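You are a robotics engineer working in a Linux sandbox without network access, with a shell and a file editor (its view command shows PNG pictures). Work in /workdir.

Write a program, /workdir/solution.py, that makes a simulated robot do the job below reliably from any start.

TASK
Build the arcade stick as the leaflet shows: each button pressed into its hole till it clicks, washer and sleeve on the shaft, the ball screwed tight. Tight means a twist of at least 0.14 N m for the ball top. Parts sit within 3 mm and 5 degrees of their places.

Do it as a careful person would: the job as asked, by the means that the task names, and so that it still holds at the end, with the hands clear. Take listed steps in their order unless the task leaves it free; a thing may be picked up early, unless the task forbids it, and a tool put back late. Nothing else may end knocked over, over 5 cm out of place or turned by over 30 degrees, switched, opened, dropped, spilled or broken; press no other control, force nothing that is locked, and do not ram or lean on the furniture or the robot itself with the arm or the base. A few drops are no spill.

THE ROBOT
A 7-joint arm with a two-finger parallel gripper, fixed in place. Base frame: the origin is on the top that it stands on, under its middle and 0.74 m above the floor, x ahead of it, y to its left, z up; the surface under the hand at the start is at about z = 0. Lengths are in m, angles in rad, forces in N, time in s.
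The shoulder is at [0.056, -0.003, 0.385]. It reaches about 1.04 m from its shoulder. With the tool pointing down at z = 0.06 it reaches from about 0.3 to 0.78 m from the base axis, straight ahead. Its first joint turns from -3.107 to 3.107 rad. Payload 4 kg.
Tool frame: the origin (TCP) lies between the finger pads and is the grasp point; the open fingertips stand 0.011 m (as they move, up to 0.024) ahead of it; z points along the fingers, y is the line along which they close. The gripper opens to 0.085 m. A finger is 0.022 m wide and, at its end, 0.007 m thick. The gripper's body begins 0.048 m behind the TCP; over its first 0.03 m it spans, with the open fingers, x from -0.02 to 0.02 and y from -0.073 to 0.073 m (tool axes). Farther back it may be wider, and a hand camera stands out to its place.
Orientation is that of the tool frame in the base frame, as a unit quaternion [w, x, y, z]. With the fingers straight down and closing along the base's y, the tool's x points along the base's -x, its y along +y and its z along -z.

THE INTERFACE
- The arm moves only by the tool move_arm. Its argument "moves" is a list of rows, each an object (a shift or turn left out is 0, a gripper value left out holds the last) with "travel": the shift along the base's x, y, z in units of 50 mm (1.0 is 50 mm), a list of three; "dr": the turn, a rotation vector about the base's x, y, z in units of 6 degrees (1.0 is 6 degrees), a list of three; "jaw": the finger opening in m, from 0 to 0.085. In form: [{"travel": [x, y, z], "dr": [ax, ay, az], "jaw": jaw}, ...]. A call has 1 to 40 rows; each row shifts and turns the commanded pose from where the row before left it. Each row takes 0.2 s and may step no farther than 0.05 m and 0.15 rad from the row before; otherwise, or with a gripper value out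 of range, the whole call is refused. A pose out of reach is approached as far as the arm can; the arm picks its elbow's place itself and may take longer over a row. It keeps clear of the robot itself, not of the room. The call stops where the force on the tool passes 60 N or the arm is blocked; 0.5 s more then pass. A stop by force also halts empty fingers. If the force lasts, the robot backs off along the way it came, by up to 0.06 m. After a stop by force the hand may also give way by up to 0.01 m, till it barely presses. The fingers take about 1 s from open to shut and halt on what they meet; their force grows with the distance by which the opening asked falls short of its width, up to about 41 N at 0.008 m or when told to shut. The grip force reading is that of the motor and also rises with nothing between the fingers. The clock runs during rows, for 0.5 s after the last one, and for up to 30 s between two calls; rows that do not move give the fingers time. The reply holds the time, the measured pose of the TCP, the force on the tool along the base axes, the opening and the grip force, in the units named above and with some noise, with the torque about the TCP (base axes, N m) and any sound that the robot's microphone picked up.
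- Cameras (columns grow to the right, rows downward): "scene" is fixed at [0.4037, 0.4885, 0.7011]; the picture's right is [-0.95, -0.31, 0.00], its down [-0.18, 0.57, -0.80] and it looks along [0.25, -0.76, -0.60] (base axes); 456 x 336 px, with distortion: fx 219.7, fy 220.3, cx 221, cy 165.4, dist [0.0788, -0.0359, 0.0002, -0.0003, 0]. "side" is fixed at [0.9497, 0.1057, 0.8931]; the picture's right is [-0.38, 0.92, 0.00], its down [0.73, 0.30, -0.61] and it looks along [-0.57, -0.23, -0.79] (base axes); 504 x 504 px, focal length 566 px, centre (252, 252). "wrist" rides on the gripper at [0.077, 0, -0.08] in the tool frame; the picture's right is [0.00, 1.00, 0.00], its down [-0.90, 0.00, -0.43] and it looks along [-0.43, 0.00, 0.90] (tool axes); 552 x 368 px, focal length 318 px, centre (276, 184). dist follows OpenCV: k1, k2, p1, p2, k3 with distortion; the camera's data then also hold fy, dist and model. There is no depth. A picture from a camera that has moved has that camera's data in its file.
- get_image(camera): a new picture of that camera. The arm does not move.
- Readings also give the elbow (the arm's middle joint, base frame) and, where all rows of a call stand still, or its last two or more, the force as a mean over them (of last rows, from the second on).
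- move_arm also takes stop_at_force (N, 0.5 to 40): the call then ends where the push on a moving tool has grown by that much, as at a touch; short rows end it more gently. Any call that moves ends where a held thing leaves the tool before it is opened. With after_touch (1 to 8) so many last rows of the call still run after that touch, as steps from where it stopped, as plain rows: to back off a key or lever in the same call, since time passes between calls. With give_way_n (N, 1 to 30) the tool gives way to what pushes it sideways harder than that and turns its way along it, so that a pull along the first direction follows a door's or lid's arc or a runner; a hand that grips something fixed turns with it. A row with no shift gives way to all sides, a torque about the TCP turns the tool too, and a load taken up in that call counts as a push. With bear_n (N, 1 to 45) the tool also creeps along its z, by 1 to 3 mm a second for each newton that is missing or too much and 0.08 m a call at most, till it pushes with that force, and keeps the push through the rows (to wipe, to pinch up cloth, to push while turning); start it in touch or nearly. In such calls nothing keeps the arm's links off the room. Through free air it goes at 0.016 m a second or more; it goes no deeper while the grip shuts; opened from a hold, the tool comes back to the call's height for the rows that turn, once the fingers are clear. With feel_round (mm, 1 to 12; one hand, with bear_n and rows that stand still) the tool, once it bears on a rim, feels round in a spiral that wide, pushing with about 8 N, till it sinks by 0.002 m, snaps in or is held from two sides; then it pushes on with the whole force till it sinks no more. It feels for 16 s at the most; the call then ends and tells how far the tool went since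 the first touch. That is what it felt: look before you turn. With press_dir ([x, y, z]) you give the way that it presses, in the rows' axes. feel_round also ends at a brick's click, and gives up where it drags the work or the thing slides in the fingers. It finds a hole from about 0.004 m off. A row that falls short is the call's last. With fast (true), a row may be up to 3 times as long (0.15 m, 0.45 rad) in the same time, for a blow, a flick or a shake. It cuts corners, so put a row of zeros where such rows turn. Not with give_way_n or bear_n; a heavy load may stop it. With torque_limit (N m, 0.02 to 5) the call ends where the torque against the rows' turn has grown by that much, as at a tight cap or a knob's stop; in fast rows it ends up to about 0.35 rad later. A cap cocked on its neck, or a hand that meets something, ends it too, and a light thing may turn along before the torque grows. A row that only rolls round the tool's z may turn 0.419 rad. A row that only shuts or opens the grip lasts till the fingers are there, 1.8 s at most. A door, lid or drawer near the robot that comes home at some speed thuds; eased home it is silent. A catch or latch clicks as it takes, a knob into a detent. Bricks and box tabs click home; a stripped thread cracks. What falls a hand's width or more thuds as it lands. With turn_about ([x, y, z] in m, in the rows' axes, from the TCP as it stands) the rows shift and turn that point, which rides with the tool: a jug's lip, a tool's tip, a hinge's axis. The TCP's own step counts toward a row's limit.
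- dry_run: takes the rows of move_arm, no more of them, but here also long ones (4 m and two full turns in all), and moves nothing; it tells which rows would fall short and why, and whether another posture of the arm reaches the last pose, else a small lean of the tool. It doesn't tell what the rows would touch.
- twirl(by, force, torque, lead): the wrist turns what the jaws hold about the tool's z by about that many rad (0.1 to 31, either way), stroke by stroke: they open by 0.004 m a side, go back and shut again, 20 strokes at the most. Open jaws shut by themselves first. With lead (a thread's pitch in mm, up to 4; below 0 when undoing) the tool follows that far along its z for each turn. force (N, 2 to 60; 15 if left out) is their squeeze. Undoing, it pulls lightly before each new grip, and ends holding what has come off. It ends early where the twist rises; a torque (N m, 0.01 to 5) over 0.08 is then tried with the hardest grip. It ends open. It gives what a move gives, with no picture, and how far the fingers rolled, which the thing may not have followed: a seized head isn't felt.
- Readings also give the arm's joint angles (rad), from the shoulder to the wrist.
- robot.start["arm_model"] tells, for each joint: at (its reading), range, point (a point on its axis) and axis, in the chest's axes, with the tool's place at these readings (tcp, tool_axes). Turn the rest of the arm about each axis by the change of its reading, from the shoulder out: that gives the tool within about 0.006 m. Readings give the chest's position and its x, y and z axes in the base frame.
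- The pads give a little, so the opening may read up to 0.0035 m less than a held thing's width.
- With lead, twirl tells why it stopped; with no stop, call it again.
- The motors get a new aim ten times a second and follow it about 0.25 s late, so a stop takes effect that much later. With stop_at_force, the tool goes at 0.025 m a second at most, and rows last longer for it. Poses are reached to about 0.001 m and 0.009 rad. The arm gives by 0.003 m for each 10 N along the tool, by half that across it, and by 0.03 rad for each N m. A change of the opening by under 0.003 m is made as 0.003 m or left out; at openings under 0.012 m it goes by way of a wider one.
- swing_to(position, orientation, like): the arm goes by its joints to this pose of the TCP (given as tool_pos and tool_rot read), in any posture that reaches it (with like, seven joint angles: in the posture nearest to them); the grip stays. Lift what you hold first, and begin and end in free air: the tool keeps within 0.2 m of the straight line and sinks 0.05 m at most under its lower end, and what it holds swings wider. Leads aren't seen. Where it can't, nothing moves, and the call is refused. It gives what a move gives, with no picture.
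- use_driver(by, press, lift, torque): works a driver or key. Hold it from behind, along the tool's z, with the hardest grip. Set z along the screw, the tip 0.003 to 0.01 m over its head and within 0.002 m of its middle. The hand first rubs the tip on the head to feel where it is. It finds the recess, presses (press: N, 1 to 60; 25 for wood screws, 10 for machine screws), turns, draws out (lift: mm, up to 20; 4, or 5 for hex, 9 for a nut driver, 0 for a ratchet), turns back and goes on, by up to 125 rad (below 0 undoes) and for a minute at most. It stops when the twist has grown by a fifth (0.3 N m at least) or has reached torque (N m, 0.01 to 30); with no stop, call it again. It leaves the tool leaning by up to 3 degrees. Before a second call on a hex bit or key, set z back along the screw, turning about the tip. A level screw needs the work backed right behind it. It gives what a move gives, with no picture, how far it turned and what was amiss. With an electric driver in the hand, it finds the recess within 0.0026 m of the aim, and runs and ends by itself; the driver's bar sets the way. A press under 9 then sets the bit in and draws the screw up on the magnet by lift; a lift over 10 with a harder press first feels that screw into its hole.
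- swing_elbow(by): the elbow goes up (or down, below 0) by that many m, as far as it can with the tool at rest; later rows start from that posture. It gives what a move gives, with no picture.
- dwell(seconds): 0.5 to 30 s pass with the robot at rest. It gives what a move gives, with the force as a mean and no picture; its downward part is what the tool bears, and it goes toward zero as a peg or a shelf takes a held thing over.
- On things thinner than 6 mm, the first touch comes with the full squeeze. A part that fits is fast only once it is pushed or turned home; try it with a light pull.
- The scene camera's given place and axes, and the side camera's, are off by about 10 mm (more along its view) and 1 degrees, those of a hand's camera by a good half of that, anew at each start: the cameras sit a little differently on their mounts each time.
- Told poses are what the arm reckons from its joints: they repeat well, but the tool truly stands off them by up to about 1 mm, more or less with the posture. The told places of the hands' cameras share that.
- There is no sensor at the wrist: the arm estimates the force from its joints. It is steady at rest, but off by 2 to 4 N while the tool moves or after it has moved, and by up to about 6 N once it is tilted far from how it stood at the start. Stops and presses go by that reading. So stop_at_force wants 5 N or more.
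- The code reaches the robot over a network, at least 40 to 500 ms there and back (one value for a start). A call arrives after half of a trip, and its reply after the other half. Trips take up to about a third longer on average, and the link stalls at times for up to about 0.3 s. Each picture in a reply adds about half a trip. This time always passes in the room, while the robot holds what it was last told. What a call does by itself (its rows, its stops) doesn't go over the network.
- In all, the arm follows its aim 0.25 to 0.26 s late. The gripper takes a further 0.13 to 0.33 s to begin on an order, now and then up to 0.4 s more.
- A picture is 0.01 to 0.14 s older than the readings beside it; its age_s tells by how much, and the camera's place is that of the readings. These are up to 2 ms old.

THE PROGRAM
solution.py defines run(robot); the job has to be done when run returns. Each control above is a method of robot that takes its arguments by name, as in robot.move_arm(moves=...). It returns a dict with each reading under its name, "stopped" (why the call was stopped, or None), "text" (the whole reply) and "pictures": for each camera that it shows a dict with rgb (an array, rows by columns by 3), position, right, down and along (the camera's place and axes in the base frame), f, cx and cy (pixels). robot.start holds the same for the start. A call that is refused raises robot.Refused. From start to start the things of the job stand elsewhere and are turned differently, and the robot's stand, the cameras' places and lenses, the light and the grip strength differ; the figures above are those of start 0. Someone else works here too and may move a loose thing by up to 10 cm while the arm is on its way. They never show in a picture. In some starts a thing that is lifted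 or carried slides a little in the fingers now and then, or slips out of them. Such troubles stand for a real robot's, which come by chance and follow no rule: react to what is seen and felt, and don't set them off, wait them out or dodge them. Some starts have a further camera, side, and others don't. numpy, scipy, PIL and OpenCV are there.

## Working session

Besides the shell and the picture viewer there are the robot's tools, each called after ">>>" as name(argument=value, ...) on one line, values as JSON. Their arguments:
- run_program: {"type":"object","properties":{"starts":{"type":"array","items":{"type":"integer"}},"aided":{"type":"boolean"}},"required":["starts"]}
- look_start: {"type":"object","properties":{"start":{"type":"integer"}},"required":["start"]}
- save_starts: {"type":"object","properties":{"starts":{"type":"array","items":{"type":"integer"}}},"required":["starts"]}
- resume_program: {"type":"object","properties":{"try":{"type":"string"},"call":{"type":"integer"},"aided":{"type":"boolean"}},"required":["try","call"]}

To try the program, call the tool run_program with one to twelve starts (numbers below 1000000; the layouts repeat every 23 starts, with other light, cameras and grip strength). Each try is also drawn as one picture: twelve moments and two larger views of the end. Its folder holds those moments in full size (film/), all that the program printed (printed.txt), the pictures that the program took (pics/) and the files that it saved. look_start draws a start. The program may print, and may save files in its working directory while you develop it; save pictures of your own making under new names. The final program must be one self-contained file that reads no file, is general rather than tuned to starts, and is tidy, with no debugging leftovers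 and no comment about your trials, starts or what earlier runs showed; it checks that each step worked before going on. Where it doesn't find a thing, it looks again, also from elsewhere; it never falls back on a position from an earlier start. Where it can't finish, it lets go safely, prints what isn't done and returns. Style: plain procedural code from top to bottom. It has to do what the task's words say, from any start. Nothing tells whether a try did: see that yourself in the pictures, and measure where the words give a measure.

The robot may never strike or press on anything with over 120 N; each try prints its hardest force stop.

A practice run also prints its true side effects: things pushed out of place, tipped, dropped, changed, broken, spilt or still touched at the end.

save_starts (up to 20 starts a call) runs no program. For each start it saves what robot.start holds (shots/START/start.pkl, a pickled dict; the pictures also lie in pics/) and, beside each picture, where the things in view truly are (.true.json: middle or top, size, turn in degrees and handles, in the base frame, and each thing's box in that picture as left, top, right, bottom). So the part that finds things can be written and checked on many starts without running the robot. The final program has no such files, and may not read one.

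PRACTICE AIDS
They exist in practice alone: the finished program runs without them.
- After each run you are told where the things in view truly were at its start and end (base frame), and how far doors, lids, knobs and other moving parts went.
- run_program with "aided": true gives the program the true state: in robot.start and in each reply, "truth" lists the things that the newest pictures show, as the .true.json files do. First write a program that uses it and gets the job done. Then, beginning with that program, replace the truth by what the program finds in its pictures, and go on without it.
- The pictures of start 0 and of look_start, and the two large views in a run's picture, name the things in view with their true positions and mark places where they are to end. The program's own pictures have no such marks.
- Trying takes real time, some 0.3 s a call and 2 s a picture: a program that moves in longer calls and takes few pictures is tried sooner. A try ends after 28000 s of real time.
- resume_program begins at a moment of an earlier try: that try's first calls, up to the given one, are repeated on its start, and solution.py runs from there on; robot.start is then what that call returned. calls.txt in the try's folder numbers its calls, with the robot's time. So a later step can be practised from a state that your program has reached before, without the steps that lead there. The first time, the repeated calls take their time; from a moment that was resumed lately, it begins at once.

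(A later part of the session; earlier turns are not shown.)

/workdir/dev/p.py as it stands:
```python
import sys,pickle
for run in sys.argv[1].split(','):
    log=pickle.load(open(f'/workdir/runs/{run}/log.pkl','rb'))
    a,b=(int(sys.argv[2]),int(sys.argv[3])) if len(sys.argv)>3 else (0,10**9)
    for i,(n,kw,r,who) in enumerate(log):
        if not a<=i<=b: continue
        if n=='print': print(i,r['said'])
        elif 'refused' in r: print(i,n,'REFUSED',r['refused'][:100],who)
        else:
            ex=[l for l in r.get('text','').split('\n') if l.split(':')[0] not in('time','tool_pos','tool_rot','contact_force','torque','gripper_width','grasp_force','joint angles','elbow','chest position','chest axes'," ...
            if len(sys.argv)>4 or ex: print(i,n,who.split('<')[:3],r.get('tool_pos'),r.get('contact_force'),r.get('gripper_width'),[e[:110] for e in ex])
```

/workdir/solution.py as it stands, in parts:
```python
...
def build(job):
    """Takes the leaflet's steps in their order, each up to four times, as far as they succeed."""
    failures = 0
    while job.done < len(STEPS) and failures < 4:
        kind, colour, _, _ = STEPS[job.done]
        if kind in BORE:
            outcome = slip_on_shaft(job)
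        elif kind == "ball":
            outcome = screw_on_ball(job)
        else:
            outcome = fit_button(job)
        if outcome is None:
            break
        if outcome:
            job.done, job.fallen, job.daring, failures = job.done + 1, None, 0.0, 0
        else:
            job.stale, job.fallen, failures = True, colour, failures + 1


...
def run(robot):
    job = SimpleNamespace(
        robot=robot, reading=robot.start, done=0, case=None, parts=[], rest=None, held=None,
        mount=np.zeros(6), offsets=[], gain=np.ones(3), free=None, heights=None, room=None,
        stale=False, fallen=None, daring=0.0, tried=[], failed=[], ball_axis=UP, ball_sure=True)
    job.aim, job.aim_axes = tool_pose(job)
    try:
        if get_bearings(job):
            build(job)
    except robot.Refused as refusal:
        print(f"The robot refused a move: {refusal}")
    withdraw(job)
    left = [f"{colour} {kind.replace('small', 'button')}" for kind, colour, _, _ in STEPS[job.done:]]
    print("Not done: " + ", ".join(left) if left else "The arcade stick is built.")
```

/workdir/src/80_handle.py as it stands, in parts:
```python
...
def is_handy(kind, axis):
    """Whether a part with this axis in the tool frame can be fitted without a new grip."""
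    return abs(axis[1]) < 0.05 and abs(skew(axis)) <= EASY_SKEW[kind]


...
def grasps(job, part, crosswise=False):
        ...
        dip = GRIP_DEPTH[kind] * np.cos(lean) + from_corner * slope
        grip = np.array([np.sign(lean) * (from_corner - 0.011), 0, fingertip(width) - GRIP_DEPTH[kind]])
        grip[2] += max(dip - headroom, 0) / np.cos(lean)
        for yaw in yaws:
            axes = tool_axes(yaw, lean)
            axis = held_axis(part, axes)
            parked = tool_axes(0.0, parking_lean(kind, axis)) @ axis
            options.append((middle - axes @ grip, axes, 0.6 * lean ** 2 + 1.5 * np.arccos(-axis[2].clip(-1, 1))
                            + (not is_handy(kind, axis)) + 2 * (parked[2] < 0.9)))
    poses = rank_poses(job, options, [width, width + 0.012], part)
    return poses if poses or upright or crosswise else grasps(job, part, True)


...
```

View /workdir/view/a.png

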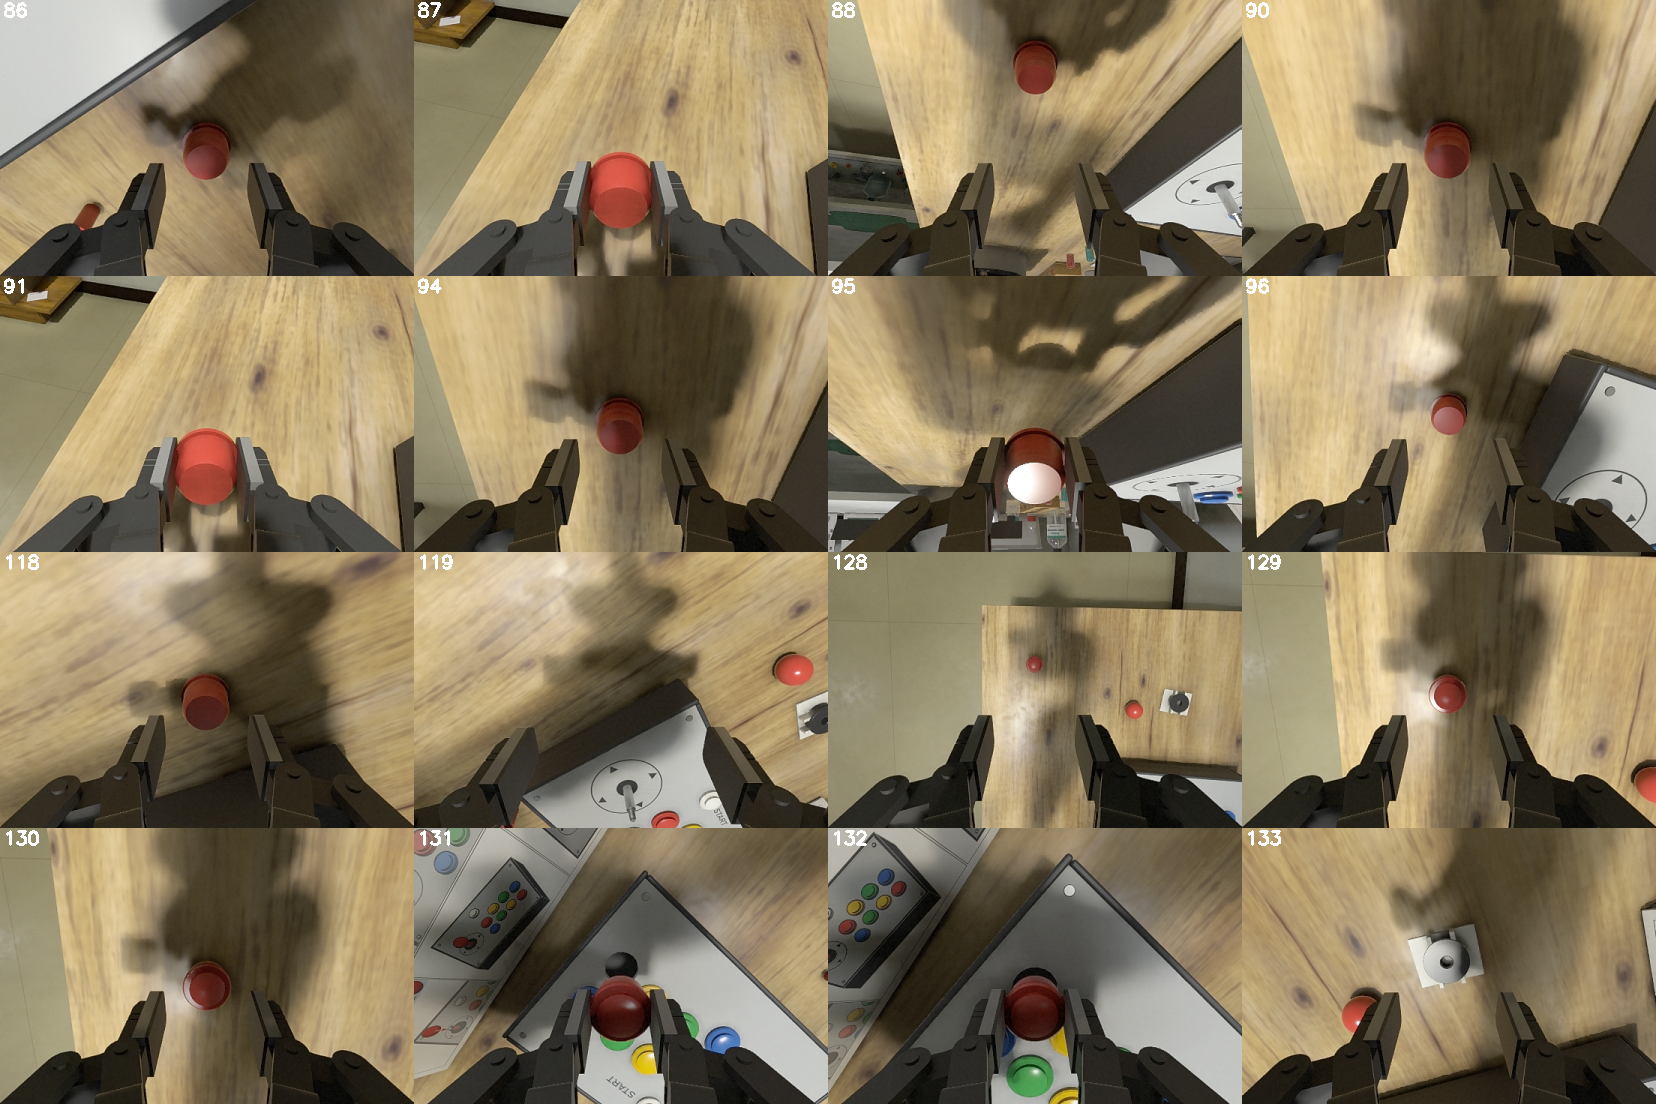

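```bash
cd /workdir && python - <<'E'
p='src/80_handle.py'
s=open(p).read()
old='+ (not is_handy(kind, axis)) + 2 * (parked[2] < 0.9)))\n'
new='+ (not is_handy(kind, axis)) + 2 * (parked[2] < 0.9) + 6 * max(-parked[2], 0)))\n'
assert old in s
open(p,'w').write(s.replace(old,new))
E
dev/mk.sh dev && sed -i 's/reading=robot.start, done=0/reading=robot.start, done=8/; s/while job.done < len(STEPS) and failures < 4/while job.done < 9 and failures < 4/' solution.py && grep -n "done=8\|job.done < 9" solution.py; sed -n 316,320p runs/025_start55/calls.txt; cat dev/mkdrop.sh; cat dev/drop*.py 2>/dev/null | head -70
```

```text
1681 solution.py
1610:    while job.done < 9 and failures < 4:
1638:        robot=robot, reading=robot.start, done=8, case=None, parts=[], rest=None, held=None,
316 635.2 s get_image
317 636.5 s move_arm
318 639.1 s swing_to
319 639.3 s get_image
320 641.8 s swing_to
#!/bin/sh
# mkdrop.sh 'SEED=0; SPAN=(0.05,1); CHANCE=[.5]*12'
cd /workdir; (cat src/*.py; echo; echo "$1"; cat dev/drop.py dev/wrap.py) | sed 's/extract_stack()\[-2:-6:-1\]/extract_stack()[-3:-7:-1]/' > solution.py; python -m py_compile solution.py


_run0 = run
def run(robot):
    import traceback, zlib
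    rng = np.random.default_rng(zlib.crc32(robot.start["pictures"]["wrist"]["rgb"].tobytes()) + SEED)
    st = {"plan": None, "n": 0, "last": robot.start}
    def drop(v):
        robot.move_arm(moves=[{"jaw": st["last"]["gripper_width"] + 0.004, "travel": v}, {"travel": v}, {"travel": v}])
        r = robot.move_arm(moves=[{"jaw": 0.0, "travel": [-3 * x for x in v]}, {}, {}, {}, {}])
        print("NOTE harness drop", r["tool_pos"]); st["plan"] = None
        return r
    class D:
        Refused = robot.Refused; start = robot.start
        def __getattr__(self, name):
            def call(**kw):
                f = __import__("sys")._getframe(1); job = f.f_locals["job"]
                who = [f.name for f in traceback.extract_stack()]
                if name == "swing_to" and st["plan"] is not None and "line_up" in who:
                    q = np.array(st["last"]["joint angles"]); q = q + st["plan"] * (np.array(kw["like"]) - q)
                    p, a = pose_at(q); x, y, z, w = Rotation.from_matrix(a).as_quat().tolist()
                    robot.swing_to(position=p.tolist(), orientation=[w, x, y, z], like=q.tolist())
                    drop((rng.choice(VEL) * unit((np.array(kw["position"]) - p) * [1, 1, 0])).tolist())
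                r = getattr(robot, name)(**kw)
                if name == "move_arm" and "pick_up" in who and kw["moves"][0].get("jaw") == 0 and job.done >= st["n"]:
                    st["n"] = job.done + 1
                    st["plan"] = rng.uniform(*SPAN) if rng.random() < CHANCE[job.done] else None
                if "tool_pos" in r: st["last"] = r
                return r
            return call
    _run0(D())
# where each dropped part came to rest
import sys,pickle,glob,numpy as np
for d in sorted(glob.glob(f'/workdir/runs/{sys.argv[1]}*')):
    log=pickle.load(open(d+'/log.pkl','rb')); print(d.split('/')[-1]); last={}
    for i,(n,kw,r,who) in enumerate(log):
        if n=='print' and r['said'].startswith(('NOTE','LOST')): print(' ',i,r['said'][:60])
        if n=='get_image' and 'overlook' in who:
            for t in r['truth']:
                if t['name'] in('ball top','shaft sleeve','dust washer'):
                    k=(t['centre'],t['tilt'])
                    if last.setdefault(t['name'],k)!=k: print('     ',i,t['name'],k); last[t['name']]=k
```

>>> resume_program(try="025_start55", call=319, aided=true)

```text
start 55: the program ran to its end; ended at 974 s after 152 calls; force stops 0; side effects: none; picture: runs/026_start55/film.png
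truly, at the start (base frame, m): arcade stick case middle [0.511, -0.267, 0.047], turned -93.0 degrees; dust washer middle [0.748, -0.283, 0.016], turned -99.0 degrees; shaft sleeve middle [0.35, -0.17, 0.012], turned 83.0 degrees; red arcade button middle [0.211, -0.197, 0.014], turned -10.0 degrees; yellow arcade button middle [0.742, -0.102, 0.014], turned -135.0 degrees; green arcade button middle [0.434, -0.031, 0.014], turned 154.0 degrees; blue arcade button middle [0.362, -0.389, 0.014], turned 100.0 degrees; blue arcade button middle [0.243, -0.352, 0.014], turned 146.0 degrees; green arcade button middle [0.796, -0.407, 0.014], turned -141.0 degrees; yellow arcade button middle [0.297, -0.185, 0.014], turned -161.0 degrees; red arcade button middle [0.275, -0.263, 0.014], turned 68.0 degrees; small arcade button middle [0.326, -0.332, 0.014], turned 40.0 degrees; ball top middle [0.73, -0.191, 0.016], turned 153.0 degrees
truly, at the end (base frame, m): arcade stick case middle [0.511, -0.267, 0.047], turned -93.0 degrees; dust washer middle [0.748, -0.283, 0.016], turned -99.0 degrees; shaft sleeve middle [0.35, -0.17, 0.012], turned 83.0 degrees; red arcade button middle [0.479, -0.37, 0.051], turned -121.0 degrees; yellow arcade button middle [0.487, -0.33, 0.051], turned -35.0 degrees; green arcade button middle [0.49, -0.29, 0.051], turned 163.0 degrees; blue arcade button middle [0.523, -0.372, 0.051], turned 119.0 degrees; blue arcade button middle [0.476, -0.249, 0.051], turned 116.0 degrees; green arcade button middle [0.531, -0.333, 0.051], turned 152.0 degrees; yellow arcade button middle [0.534, -0.293, 0.051], turned 95.0 degrees; red arcade button middle [0.52, -0.252, 0.051], turned 63.0 degrees; small arcade button middle [0.578, -0.255,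 0.051], turned 31.0 degrees; ball top middle [0.73, -0.191, 0.016], turned 153.0 degrees; arcade stick leaflet middle [0.515, -0.551, 0.133], turned -179.0 degrees; washer rest middle [0.748, -0.283, 0.007], turned -99.0 degrees; black lotion pump middle [0.133, -0.315, 0.111], slid to -0.0 (shut 0.0, open 0.006)
truly, parts that move: black lotion pump slides from 0 (shut) to 6 (open) mm: -0 at the start, -0 to -0 on the way, -0 at the end; red mist button slides from 0 (shut) to 5 (open) mm: -0 at the start, -0 to -0 on the way, -0 at the end; teal mist button slides from 0 (shut) to 5 (open) mm: -0 at the start, -0 to -0 on the way, -0 at the end
Not done: black washer, red sleeve, red ball
```

```bash
cd /workdir && python dev/p.py 026_start55 | cut -c1-190
```

```text
69 STEP 8 button red 780.7
73 grasp [-0.28  1.23  0.01  0.65 -0.    1.26  0.  ] lean 0.0 doubt 0.092 0.033
75 seen red ball [ 0.7294 -0.1913  0.0148] [0. 0. 1.] 0.95
76 bore 1.03 [-0.34  0.48  0.8 ]
82 grasp [-0.77  0.68  0.01  2.   -0.03  0.46  0.38] lean 0.0 doubt 0.053 0.033
84 seen red button [ 0.3478 -0.2838  0.0086] [ 0.  0. -1.] 0.92
89 grasp [-0.43  0.8   0.12  2.48 -0.43 -0.67  2.92] lean -0.6 doubt 0.024 0.033
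91 seen red button [ 0.3488 -0.2828  0.0086] [ 0.  0. -1.] 0.87
94 seen red button [ 0.3494 -0.2829  0.0086] [ 0.  0. -1.] 0.75
104 park button lean 1.0 [1.   0.   0.03] [0.536 0.001 0.068]
106 hold [ 3.   0.1 20.1] ([2.3, 0.3, 20.1], 2.54, 0.93) ([3.3, 0.3, 18.4], 2.54, 0.97)
108 move_arm ['slide', 'lower', 'set_down'] [0.5363, 0.0006, 0.0249] [-0.8, -1.1, -2.1] 0.0332 ['stopped in row 11: the force on the tool changed by as much as was asked; the commanded pose 
117 grasp [ 0.08  0.97 -0.    1.33  0.11  1.13  0.29] lean -0.3 doubt 0.072 0.033
119 seen red button [0.5509 0.0089 0.0165] [0.89 0.43 0.11] 0.93
122 seen red button [0.5501 0.0087 0.0165] [0.89 0.44 0.11] 0.89
133 park button lean 1.0 [0.16 0.   0.99] [0.539 0.002 0.073]
135 hold [ 1.7  0.1 17.6] ([4.0, 0.2, 17.6], 1.16, 0.77) ([3.8, 0.1, 15.8], 1.01, 0.76)
137 move_arm ['slide', 'lower', 'set_down'] [0.5391, 0.0016, 0.0285] [-0.7, -0.4, -2.0] 0.0324 ['stopped in row 10: the force on the tool changed by as much as was asked; the commanded pose 
146 grasp [-0.01  0.84  0.    1.56 -0.05  0.84 -0.29] lean -0.1 doubt 0.097 0.033
148 seen red button [0.5533 0.0074 0.02  ] [0. 0. 1.] 1.0
151 seen red button [0.5532 0.0077 0.02  ] [0. 0. 1.] 0.99
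160 hold [-0.  -0.  18.1] ([-1.3, 0.8, 18.1], 0.0, 0.67) ([-2.5, 0.9, 20.6], 0.13, 0.68)
161 case [ 0.511  -0.2681 -1.6282  0.0553] shift [  0.8   3.7 -59.7]
164 hold [-1.3  0.8 18.1] ([-1.1, 0.9, 18.1], 0.0, 0.73) ([-4.1, 0.7, 22.9], 0.42, 0.7)
165 case [ 0.5113 -0.2679 -1.6281  0.0557] shift [-0.4  0.3 -6.4]
168 pushed to 0.0504 of 0.05 [-1.4, 0.7, 0.6]
174 move_arm ['slide', 'lower', 'press_on'] [0.48, -0.3705, 0.0892] [-1.5, 1.9, 1.2] 0.0 ['heard: snap', 'stopped in row 24: the force on the tool changed by as much as was asked; the comman
175 pressed 8 0.0004 True
178 Not done: black washer, red sleeve, red ball
```

```bash
cd /workdir && dev/mkdrop.sh 'SEED=5; VEL=[0,0,0.1]; SPAN=(0.0,0.9); CHANCE=[0.5]*9+[1,0.5,0.4]' && wc -l solution.py
```

```text
1714 solution.py
```

>>> run_program(starts=[12,14,16,18,20], aided=true)

```text
start 12: the program ran to its end; ended at 946 s after 292 calls; force stops 0; side effects: none; picture: runs/027_start12/film.png
truly, at the start (base frame, m): arcade stick case middle [0.446, -0.249, 0.047], turned 179.0 degrees; dust washer middle [0.637, -0.297, 0.016], turned -88.0 degrees; shaft sleeve middle [0.575, -0.099, 0.012], turned -20.0 degrees; red arcade button middle [0.398, -0.089, 0.014], turned 27.0 degrees; yellow arcade button middle [0.709, -0.297, 0.014], turned -123.0 degrees; green arcade button middle [0.165, -0.017, 0.014], turned 177.0 degrees; blue arcade button middle [0.335, -0.085, 0.014], turned 178.0 degrees; blue arcade button middle [0.154, -0.093, 0.014], turned -52.0 degrees; green arcade button middle [0.39, -0.397, 0.014], turned 148.0 degrees; yellow arcade button middle [0.171, -0.384, 0.014], turned 178.0 degrees; red arcade button middle [0.188, -0.178, 0.014], turned 158.0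 degrees; small arcade button middle [0.249, -0.224, 0.014], turned -126.0 degrees; ball top middle [0.699, -0.179, 0.016], turned -99.0 degrees; arcade stick leaflet middle [0.425, -0.539, 0.133], turned 180.0 degrees; washer rest middle [0.637, -0.297, 0.007], turned -88.0 degrees; black lotion pump middle [0.083, -0.315, 0.111], slid to -0.0 (shut 0.0, open 0.006)
truly, at the end (base frame, m): arcade stick case middle [0.446, -0.249, 0.047], turned 179.0 degrees; dust washer middle [0.637, -0.297, 0.016], turned -88.0 degrees; shaft sleeve middle [0.575, -0.099, 0.012], turned -20.0 degrees; red arcade button middle [0.398, -0.089, 0.014], turned 27.0 degrees; yellow arcade button middle [0.709, -0.297, 0.014], turned -123.0 degrees; green arcade button middle [0.165, -0.017, 0.014], turned 177.0 degrees; blue arcade button middle [0.335, -0.085, 0.014], turned 178.0 degrees; blue arcade button middle [0.154, -0.093, 0.014], turned -52.0 degrees; green arcade button middle [0.39, -0.397, 0.014], turned 148.0 degrees; yellow arcade button middle [0.171, -0.384, 0.014], turned 178.0 degrees; red arcade button middle [0.188, -0.178, 0.014], turned 158.0 degrees; small arcade button middle [0.396, -0.302, 0.07], turned -130.0 degrees; ball top middle [0.699, -0.179, 0.016], turned -99.0 degrees; black lotion pump middle [0.083, -0.315, 0.111], slid to -0.0 (shut 0.0, open 0.006); red mist button middle [0.035, -0.32, 0.111], slid to -0.0 (shut 0.0, open 0.005); teal mist button middle [-0.013, -0.32, 0.111], slid to -0.0 (shut 0.0, open 0.005)
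truly, parts that move: black lotion pump slides from 0 (shut) to 6 (open) mm: -0 at the start, -0 to -0 on the way, -0 at the end; red mist button slides from 0 (shut) to 5 (open) mm: -0 at the start, -0 to -0 on the way, -0 at the end; teal mist button slides from 0 (shut) to 5 (open) mm: -0 at the start, -0 to -0 on the way, -0 at the end; long pump slides from 0 (shut) to 20 (open) mm: -0 at the start, -0 to -0 on the way, -0 at the end
Not done: white button, red button, yellow button, green button, blue button, blue button, green button, yellow button, red button, black washer, red sleeve, red ball

start 14: the program ran to its end; ended at 1186 s after 454 calls; force stops 0; side effects: none; picture: runs/027_start14/film.png
truly, at the start (base frame, m): arcade stick case middle [0.381, -0.001, 0.047], turned -50.0 degrees; dust washer middle [0.178, 0.12, 0.016], turned 72.0 degrees; shaft sleeve middle [0.526, 0.06, 0.012], turned -22.0 degrees; red arcade button middle [0.532, -0.227, 0.014], turned 145.0 degrees; yellow arcade button middle [0.263, 0.161, 0.014], turned -167.0 degrees; green arcade button middle [0.301, -0.268, 0.014], turned 151.0 degrees; blue arcade button middle [0.592, -0.061, 0.014], turned -133.0 degrees; blue arcade button middle [0.359, -0.204, 0.014], turned -107.0 degrees; green arcade button middle [0.175, -0.06, 0.014], turned 2.0 degrees; yellow arcade button middle [0.545, -0.154, 0.014], turned 170.0 degrees; red arcade button middle [0.235, -0.136, 0.014], turned -46.0 degrees; small arcade button middle [0.605, -0.182, 0.014], turned 54.0 degrees; ball top middle [0.211, 0.249, 0.016], turned 18.0 degrees; black lotion pump middle [0.659, -0.214, 0.111], slid to -0.0 (shut 0.0, open 0.006); red mist button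 middle [0.696, -0.244, 0.111], slid to -0.0 (shut 0.0, open 0.005); black lotion top middle [0.662, -0.21, 0.053], turned -135.0 degrees
truly, at the end (base frame, m): arcade stick case middle [0.381, -0.001, 0.047], turned -50.0 degrees; dust washer middle [0.178, 0.121, 0.016], turned 72.0 degrees; shaft sleeve middle [0.526, 0.06, 0.012], turned -22.0 degrees; red arcade button middle [0.532, -0.227, 0.014], turned 145.0 degrees; yellow arcade button middle [0.263, 0.161, 0.014], turned -167.0 degrees; green arcade button middle [0.441, -0.034, 0.051], turned 56.0 degrees; blue arcade button middle [0.343, -0.012, 0.051], turned 162.0 degrees; blue arcade button middle [0.462, -0.068, 0.051], turned 155.0 degrees; green arcade button middle [0.109, 0.103, 0.014], turned 33.0 degrees; yellow arcade button middle [0.415, -0.004, 0.051], turned -145.0 degrees; red arcade button middle [0.377, 0.017, 0.051], turned -46.0 degrees; small arcade button middle [0.421, 0.054, 0.051], turned 138.0 degrees; ball top middle [0.211, 0.249, 0.016], turned 18.0 degrees; washer rest middle [0.178, 0.121, 0.007], turned 72.0 degrees
truly, parts that move: black lotion pump slides from 0 (shut) to 6 (open) mm: -0 at the start, -0 to -0 on the way, -0 at the end; red mist button slides from 0 (shut) to 5 (open) mm: -0 at the start, -0 to -0 on the way, -0 at the end; teal mist button slides from 0 (shut) to 5 (open) mm: -0 at the start, -0 to -0 on the way, -0 at the end
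Not done: green button, yellow button, red button, black washer, red sleeve, red ball

start 16: the program ran to its end; ended at 2588 s after 1234 calls; force stops 0; side effects: none; picture: runs/027_start16/film.png
truly, at the start (base frame, m): arcade stick case middle [0.475, -0.255, 0.047], turned 180.0 degrees; dust washer middle [0.662, -0.219, 0.016], turned -91.0 degrees; shaft sleeve middle [0.78, -0.105, 0.012], turned 48.0 degrees; red arcade button middle [0.454, -0.091, 0.014], turned -158.0 degrees; yellow arcade button middle [0.781, -0.203, 0.014], turned 86.0 degrees; green arcade button middle [0.231, -0.37, 0.014], turned 47.0 degrees; blue arcade button middle [0.379, -0.406, 0.014], turned -166.0 degrees; blue arcade button middle [0.293, -0.389, 0.014], turned 76.0 degrees; green arcade button middle [0.68, -0.344, 0.014], turned 27.0 degrees; yellow arcade button middle [0.353, -0.085, 0.014], turned -13.0 degrees; red arcade button middle [0.227, -0.265, 0.014], turned 146.0 degrees; small arcade button middle [0.176, -0.143, 0.014], turned -5.0 degrees; ball top middle [0.524, -0.089, 0.016], turned -56.0 degrees; black lotion pump middle [0.133, -0.315, 0.111], slid to -0.0 (shut 0.0, open 0.006); red mist button middle [0.085, -0.32, 0.111], slid to -0.0 (shut 0.0, open 0.005); black lotion top middle [0.133, -0.32, 0.053], turned 90.0 degrees
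truly, at the end (base frame, m): arcade stick case middle [0.475, -0.255, 0.047], turned -180.0 degrees; dust washer middle [0.563, -0.251, 0.058], turned 95.0 degrees; shaft sleeve middle [0.563, -0.251, 0.071], turned -162.0 degrees; red arcade button middle [0.491, -0.263, 0.051], turned -43.0 degrees; yellow arcade button middle [0.451, -0.279, 0.051], turned 135.0 degrees; green arcade button middle [0.451, -0.235, 0.051], turned -84.0 degrees; blue arcade button middle [0.371, -0.273, 0.051], turned 101.0 degrees; blue arcade button middle [0.491, -0.219, 0.051], turned -65.0 degrees; green arcade button middle [0.411, -0.279, 0.051], turned 30.0 degrees; yellow arcade button middle [0.411, -0.235, 0.051], turned 75.0 degrees; red arcade button middle [0.371, -0.229, 0.051], turned -142.0 degrees; small arcade button middle [0.491, -0.321, 0.051], turned -25.0 degrees; ball top middle [0.563, -0.251, 0.1], turned -68.0 degrees; washer rest middle [0.662, -0.218, 0.007], turned -90.0 degrees; arcade stick leaflet middle [0.465, -0.545, 0.133], turned 180.0 degrees
truly, parts that move: black lotion pump slides from 0 (shut) to 6 (open) mm: -0 at the start, -0 to -0 on the way, -0 at the end; red mist button slides from 0 (shut) to 5 (open) mm: -0 at the start, -0 to -0 on the way, -0 at the end; teal mist button slides from 0 (shut) to 5 (open) mm: -0 at the start, -0 to -0 on the way, -0 at the end
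The arcade stick is built.

start 18: the program ran to its end; ended at 1564 s after 435 calls; force stops 0; side effects: stick start on the floor; picture: runs/027_start18/film.png
truly, at the start (base frame, m): arcade stick case middle [0.476, -0.111, 0.047], turned -92.0 degrees; dust washer middle [0.637, -0.292, 0.016], turned -100.0 degrees; shaft sleeve middle [0.41, -0.357, 0.012], turned 53.0 degrees; red arcade button middle [0.285, -0.074, 0.014], turned -133.0 degrees; yellow arcade button middle [0.668, -0.366, 0.014], turned -75.0 degrees; green arcade button middle [0.355, -0.302, 0.014], turned -124.0 degrees; blue arcade button middle [0.287, -0.377, 0.014], turned 80.0 degrees; blue arcade button middle [0.282, -0.187, 0.014], turned -5.0 degrees; green arcade button middle [0.793, -0.158, 0.014], turned 22.0 degrees; yellow arcade button middle [0.539, -0.309, 0.014], turned -94.0 degrees; red arcade button middle [0.579, -0.382, 0.014], turned -163.0 degrees; small arcade button middle [0.19, -0.401, 0.014], turned 117.0 degrees; ball top middle [0.651, -0.193, 0.016], turned -26.0 degrees; washer rest middle [0.637, -0.292, 0.007], turned -100.0 degrees; black lotion pump middle [0.183, -0.315, 0.111], slid to -0.0 (shut 0.0, open 0.006); arcade stick leaflet middle [0.5, -0.544, 0.133], turned 177.0 degrees
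truly, at the end (base frame, m): arcade stick case middle [0.476, -0.111, 0.047], turned -92.0 degrees; dust washer middle [0.637, -0.292, 0.016], turned -100.0 degrees; shaft sleeve middle [0.41, -0.357, 0.012], turned 53.0 degrees; red arcade button middle [0.285, -0.074, 0.014], turned -133.0 degrees; yellow arcade button middle [0.668, -0.366, 0.014], turned -75.0 degrees; green arcade button middle [0.355, -0.302, 0.014], turned -124.0 degrees; blue arcade button middle [0.287, -0.377, 0.014], turned 80.0 degrees; blue arcade button middle [0.282, -0.187, 0.014], turned -5.0 degrees; green arcade button middle [0.793, -0.158, 0.014], turned 22.0 degrees; yellow arcade button middle [0.539, -0.309, 0.014], turned -94.0 degrees; red arcade button middle [0.579, -0.382, 0.014], turned -163.0 degrees; small arcade button middle [0.397, 0.117, -0.726], turned -178.0 degrees; ball top middle [0.651, -0.193, 0.016], turned -26.0 degrees; washer rest middle [0.637, -0.292, 0.007], turned -100.0 degrees; arcade stick leaflet middle [0.5, -0.544, 0.133], turned 177.0 degrees; black lotion pump middle [0.183, -0.315, 0.111], slid to -0.0 (shut 0.0, open 0.006)
truly, parts that move: black lotion pump slides from 0 (shut) to 6 (open) mm: -0 at the start, -0 to -0 on the way, -0 at the end; red mist button slides from 0 (shut) to 5 (open) mm: -0 at the start, -0 to -0 on the way, -0 at the end; teal mist button slides from 0 (shut) to 5 (open) mm: -0 at the start, -0 to -0 on the way, -0 at the end; long pump slides from 0 (shut) to 20 (open) mm: -0 at the start, -0 to -0 on the way, -0 at the end
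Not done: white button, red button, yellow button, green button, blue button, blue button, green button, yellow button, red button, black washer, red sleeve, red ball

start 20: the program ran to its end; ended at 2648 s after 1099 calls; force stops 0; side effects: none; picture: runs/027_start20/film.png
truly, at the start (base frame, m): arcade stick case middle [0.477, 0.232, 0.047], turned -41.0 degrees; dust washer middle [0.698, 0.312, 0.016], turned -48.0 degrees; shaft sleeve middle [0.631, 0.41, 0.012], turned 37.0 degrees; red arcade button middle [0.362, 0.021, 0.014], turned -66.0 degrees; yellow arcade button middle [0.79, 0.212, 0.014], turned -73.0 degrees; green arcade button middle [0.35, 0.112, 0.014], turned 76.0 degrees; blue arcade button middle [0.431, 0.006, 0.014], turned -153.0 degrees; blue arcade button middle [0.243, 0.27, 0.014], turned -115.0 degrees; green arcade button middle [0.567, 0.015, 0.014], turned -40.0 degrees; yellow arcade button middle [0.662, 0.146, 0.014], turned -94.0 degrees; red arcade button middle [0.54, -0.087, 0.014], turned -108.0 degrees; small arcade button middle [0.511, -0.028, 0.014], turned -117.0 degrees; ball top middle [0.74, 0.413, 0.016], turned 142.0 degrees
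truly, at the end (base frame, m): arcade stick case middle [0.477, 0.232, 0.047], turned -41.0 degrees; dust washer middle [0.698, 0.312, 0.016], turned -48.0 degrees; shaft sleeve middle [0.615, 0.403, 0.007], turned -78.0 degrees; red arcade button middle [0.47, 0.248, 0.051], turned -113.0 degrees; yellow arcade button middle [0.511, 0.234, 0.051], turned 145.0 degrees; green arcade button middle [0.541, 0.208, 0.051], turned 20.0 degrees; blue arcade button middle [0.442, 0.215, 0.051], turned -155.0 degrees; blue arcade button middle [0.568, 0.177, 0.051], turned -118.0 degrees; green arcade button middle [0.482, 0.201, 0.051], turned 107.0 degrees; yellow arcade button middle [0.513, 0.175, 0.051], turned -66.0 degrees; red arcade button middle [0.474, 0.005, 0.016], turned -126.0 degrees; small arcade button middle [0.508, 0.292, 0.051], turned 156.0 degrees; ball top middle [0.591, 0.528, 0.016], turned 78.0 degrees; black lotion pump middle [0.352, -0.093, 0.111], slid to -0.0 (shut 0.0, open 0.006); black lotion top middle [0.356, -0.097, 0.053], turned 135.0 degrees; red mist button middle [0.322, -0.131, 0.111], slid to -0.0 (shut 0.0, open 0.005)
truly, parts that move: black lotion pump slides from 0 (shut) to 6 (open) mm: -0 at the start, -0 to -0 on the way, -0 at the end; red mist button slides from 0 (shut) to 5 (open) mm: -0 at the start, -0 to -0 on the way, -0 at the end; teal mist button slides from 0 (shut) to 5 (open) mm: -0 at the start, -0 to -0 on the way, -0 at the end; long pump slides from 0 (shut) to 20 (open) mm: -0 at the start, -0 to -0 on the way, -0 at the end
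Not done: red button, black washer, red sleeve, red ball
```

```bash
cd /workdir; python dev/p.py 027_start20 | grep -n "STEP\|harness" | cut -c1-120; python dev/p.py 027_start20 | awk '/STEP 8/{f=1} f' | grep -v "hold \|^[0-9]* case " | cut -c1-150 | head -90
```

```text
1:29 STEP 0 small white 63.5
12:64 STEP 1 button red 136.0
17:89 NOTE harness drop [0.5256, -0.0192, 0.169]
30:156 STEP 2 button yellow 314.4
41:193 STEP 3 button green 377.7
45:212 NOTE harness drop [0.5577, 0.0848, 0.1286]
58:272 STEP 4 button blue 515.7
62:296 NOTE harness drop [0.276, 0.2465, 0.13]
75:356 STEP 5 button blue 656.8
86:391 STEP 6 button green 707.5
145:593 NOTE harness drop [0.4968, 0.269, 0.149]
192:770 STEP 7 button yellow 1405.9
197:789 NOTE harness drop [0.6403, 0.1519, 0.1329]
222:935 STEP 8 button red 1736.3
245:1113 NOTE harness drop [0.713, 0.3543, 0.1355]
935 STEP 8 button red 1736.3
941 grasp [ 0.55  1.25 -0.    0.63  0.    0.96  0.  ] lean 0.3 doubt 0.092 0.033
943 seen red ball [0.7397 0.4135 0.0148] [0. 0. 1.] 0.92
944 bore 1.07 [ 0.12 -0.8   0.59]
961 grasp [-0.23  0.76  0.02  1.84 -0.32  0.25 -2.62] lean -0.3 doubt 0.012 0.033
963 seen red button [ 0.5895 -0.111   0.0165] [-0.85 -0.51  0.1 ] 0.91
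980 grasp [0.26 0.72 0.06 2.37 0.45 0.53 0.14] lean -0.5 doubt 0.017 0.0134
982 seen red sleeve [ 0.2309 -0.0489  0.0123] [0. 0. 1.] 0.45
989 grasp [ 0.62  1.26 -0.02  0.58  0.02  1.3  -0.  ] lean 0.0 doubt 0.133 0.0134
991 seen red sleeve [0.6304 0.4104 0.0123] [0. 0. 1.] 1.08
1018 grasp [ 0.5   1.28  0.    0.57 -0.13  1.02 -2.69] lean -0.3 doubt 0.058 0.033
1020 seen red ball [0.7404 0.4147 0.0148] [0. 0. 1.] 0.97
1021 bore 1.07 [-0.13  0.01  0.99]
1038 grasp [-0.16  0.79  0.1   1.73 -0.26  0.44 -2.72] lean -0.2 doubt -0.004 0.033
1040 seen red button [ 0.5896 -0.1116  0.0165] [-0.85 -0.52  0.11] 0.91
1060 grasp [-0.06  0.62  0.05  2.44  0.2   0.37  0.16] lean -0.3 doubt 0.016 0.0134
1062 seen red sleeve [ 0.2194 -0.0458  0.0067] [-0.37  0.93  0.  ] 0.5
1069 grasp [ 0.62  1.26 -0.01  0.59  0.01  1.29 -0.53] lean 0.0 doubt 0.079 0.0134
1071 seen red sleeve [0.6309 0.4101 0.0123] [0. 0. 1.] 1.08
1099 grasp [ 0.61  1.31 -0.    0.49  0.19  1.09 -0.65] lean 0.3 doubt 0.068 0.033
1101 seen red button [0.7414 0.4134 0.02  ] [0. 0. 1.] 0.93
1104 seen red button [0.7416 0.4128 0.02  ] [0. 0. 1.] 0.88
1111 move_arm ['call', 'swing', ''] [0.7131, 0.3542, 0.1356] [-1.4, 0.0, 0.0] 0.038 ['heard: thud']
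1113 NOTE harness drop [0.713, 0.3543, 0.1355]
1116 LOST button 0.0
1117 NOTE no placing 49
1143 grasp [ 0.79  1.32 -0.02  0.44  0.04  1.29 -0.19] lean 0.1 doubt 0.042 0.033
1145 seen red ball [0.5902 0.5286 0.0148] [0. 0. 1.] 0.92
1146 bore 1.06 [0.56 0.37 0.74]
1163 grasp [-0.23  0.76  0.01  1.84 -0.3   0.25 -2.64] lean -0.3 doubt 0.012 0.033
1165 seen red button [ 0.5896 -0.1112  0.0165] [-0.86 -0.51  0.1 ] 0.91
1169 grasp [-0.25  0.84  0.01  1.6  -0.14  0.64 -2.25] lean -0.1 doubt -0.007 0.033
1171 seen red button [ 0.5894 -0.1117  0.0165] [-0.87 -0.49  0.1 ] 0.94
1174 seen red button [ 0.5897 -0.1115  0.0165] [-0.85 -0.51  0.1 ] 0.85
1183 park button lean -0.09 [0.99 0.   0.12] [ 0.517 -0.031  0.077]
1193 grasp [ 0.25  0.76 -0.    2.09  1.4   0.47  0.62] lean -0.5 doubt 0.058 0.033
1195 seen red button [ 0.5176 -0.0304  0.0165] [-0.63  0.77  0.12] 0.85
1198 seen red button [ 0.5179 -0.0309  0.0165] [-0.6   0.79  0.12] 0.82
1205 swing_to ['swing', '', 'genexpr>'] [0.5494, -0.0449, 0.21] [-0.9, -1.2, -0.7] 0.0 ['heard: thud', 'stopped: the held thing left the tool; the com
1206 LOST button 0.0
1233 grasp [ 0.84  1.25  0.01  0.62  0.13  1.12 -0.8 ] lean 0.2 doubt 0.059 0.033
1235 seen red ball [0.5909 0.5287 0.0148] [0. 0. 1.] 0.88
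1236 bore 0.96 [0.29 0.37 0.88]
1242 grasp [0.06 0.7  0.02 1.93 0.18 0.54 1.17] lean -0.1 doubt 0.024 0.033
1244 seen red button [ 0.4843 -0.0096  0.0165] [0.98 0.14 0.12] 0.88
1248 grasp [-0.01  0.71  0.02  1.93 -0.02  0.5   0.18] lean 0.0 doubt 0.005 0.033
1250 seen red button [ 0.4838 -0.0096  0.0165] [0.99 0.12 0.12] 0.98
1253 seen red button [ 0.4843 -0.0097  0.0165] [0.98 0.14 0.12] 0.92
1260 park button lean -0.0 [0.99 0.   0.12] [0.41  0.059 0.077]
1264 move_arm ['slide', 'lower', 'set_down'] [0.4097, 0.0588, 0.0338] [-1.2, -0.7, 0.6] 0.0328 ['stopped in row 10: the force on the tool changed by a
1269 grasp [ 0.22  0.71 -0.    1.97  0.11  0.65  0.25] lean -0.2 doubt 0.04 0.033
1271 seen red button [0.4097 0.0606 0.0165] [0.82 0.56 0.11] 0.98
1274 seen red button [0.4097 0.0606 0.0165] [0.83 0.55 0.11] 0.9
1283 park button lean 1.0 [0.27 0.   0.96] [ 0.487 -0.005  0.075]
1287 move_arm ['slide', 'lower', 'set_down'] [0.4871, -0.0052, 0.0317] [0.4, -1.3, 4.0] 0.0325 ['stopped in row 11: the force on the tool changed by a
1295 grasp [0.03 0.68 0.03 1.97 0.09 0.4  2.5 ] lean -0.1 doubt 0.017 0.033
1297 seen red button [ 0.4945 -0.0096  0.02  ] [0. 0. 1.] 0.89
1301 grasp [0.07 0.72 0.04 1.9  0.15 0.54 1.37] lean -0.1 doubt 0.024 0.033
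1303 seen red button [ 0.4938 -0.0095  0.02  ] [0. 0. 1.] 0.81
1306 seen red button [ 0.494  -0.0095  0.02  ] [0. 0. 1.] 0.8
1310 move_arm ['slide', 'pick_up', 'bring_to_place'] [0.4931, -0.0078, 0.0882] [-0.6, 0.5, -1.2] 0.0 ['stopped in row 4: the held thing left the tool;
1311 LOST button 0.0
1337 grasp [ 0.72  1.29  0.01  0.53 -0.18  1.22 -2.14] lean -0.2 doubt 0.068 0.033
1339 seen red ball [0.5903 0.529  0.0148] [0. 0. 1.] 0.88
1340 bore 1.05 [-0.18 -0.61  0.77]
1346 grasp [ 0.    0.69 -0.01  1.96  0.02  0.49  0.16] lean 0.0 doubt 0.025 0.033
1348 seen red button [0.4705 0.0108 0.0165] [-0.78  0.62  0.11] 0.79
1352 grasp [0.34 0.66 0.18 2.21 0.94 0.15 1.34] lean -0.3 doubt 0.011 0.033
1354 seen red button [0.471  0.0106 0.0165] [-0.76  0.64  0.11] 0.86
1357 seen red button [0.4703 0.0111 0.0165] [-0.84  0.54  0.1 ] 0.79
1362 move_arm ['slide', 'lower', 'withdraw'] [0.467, 0.0129, 0.0345] [0.4, -0.8, 0.4] 0.0328 ['stopped in row 12: the force on the tool changed by as 
1366 Not done: red button, black washer, red sleeve, red ball
```

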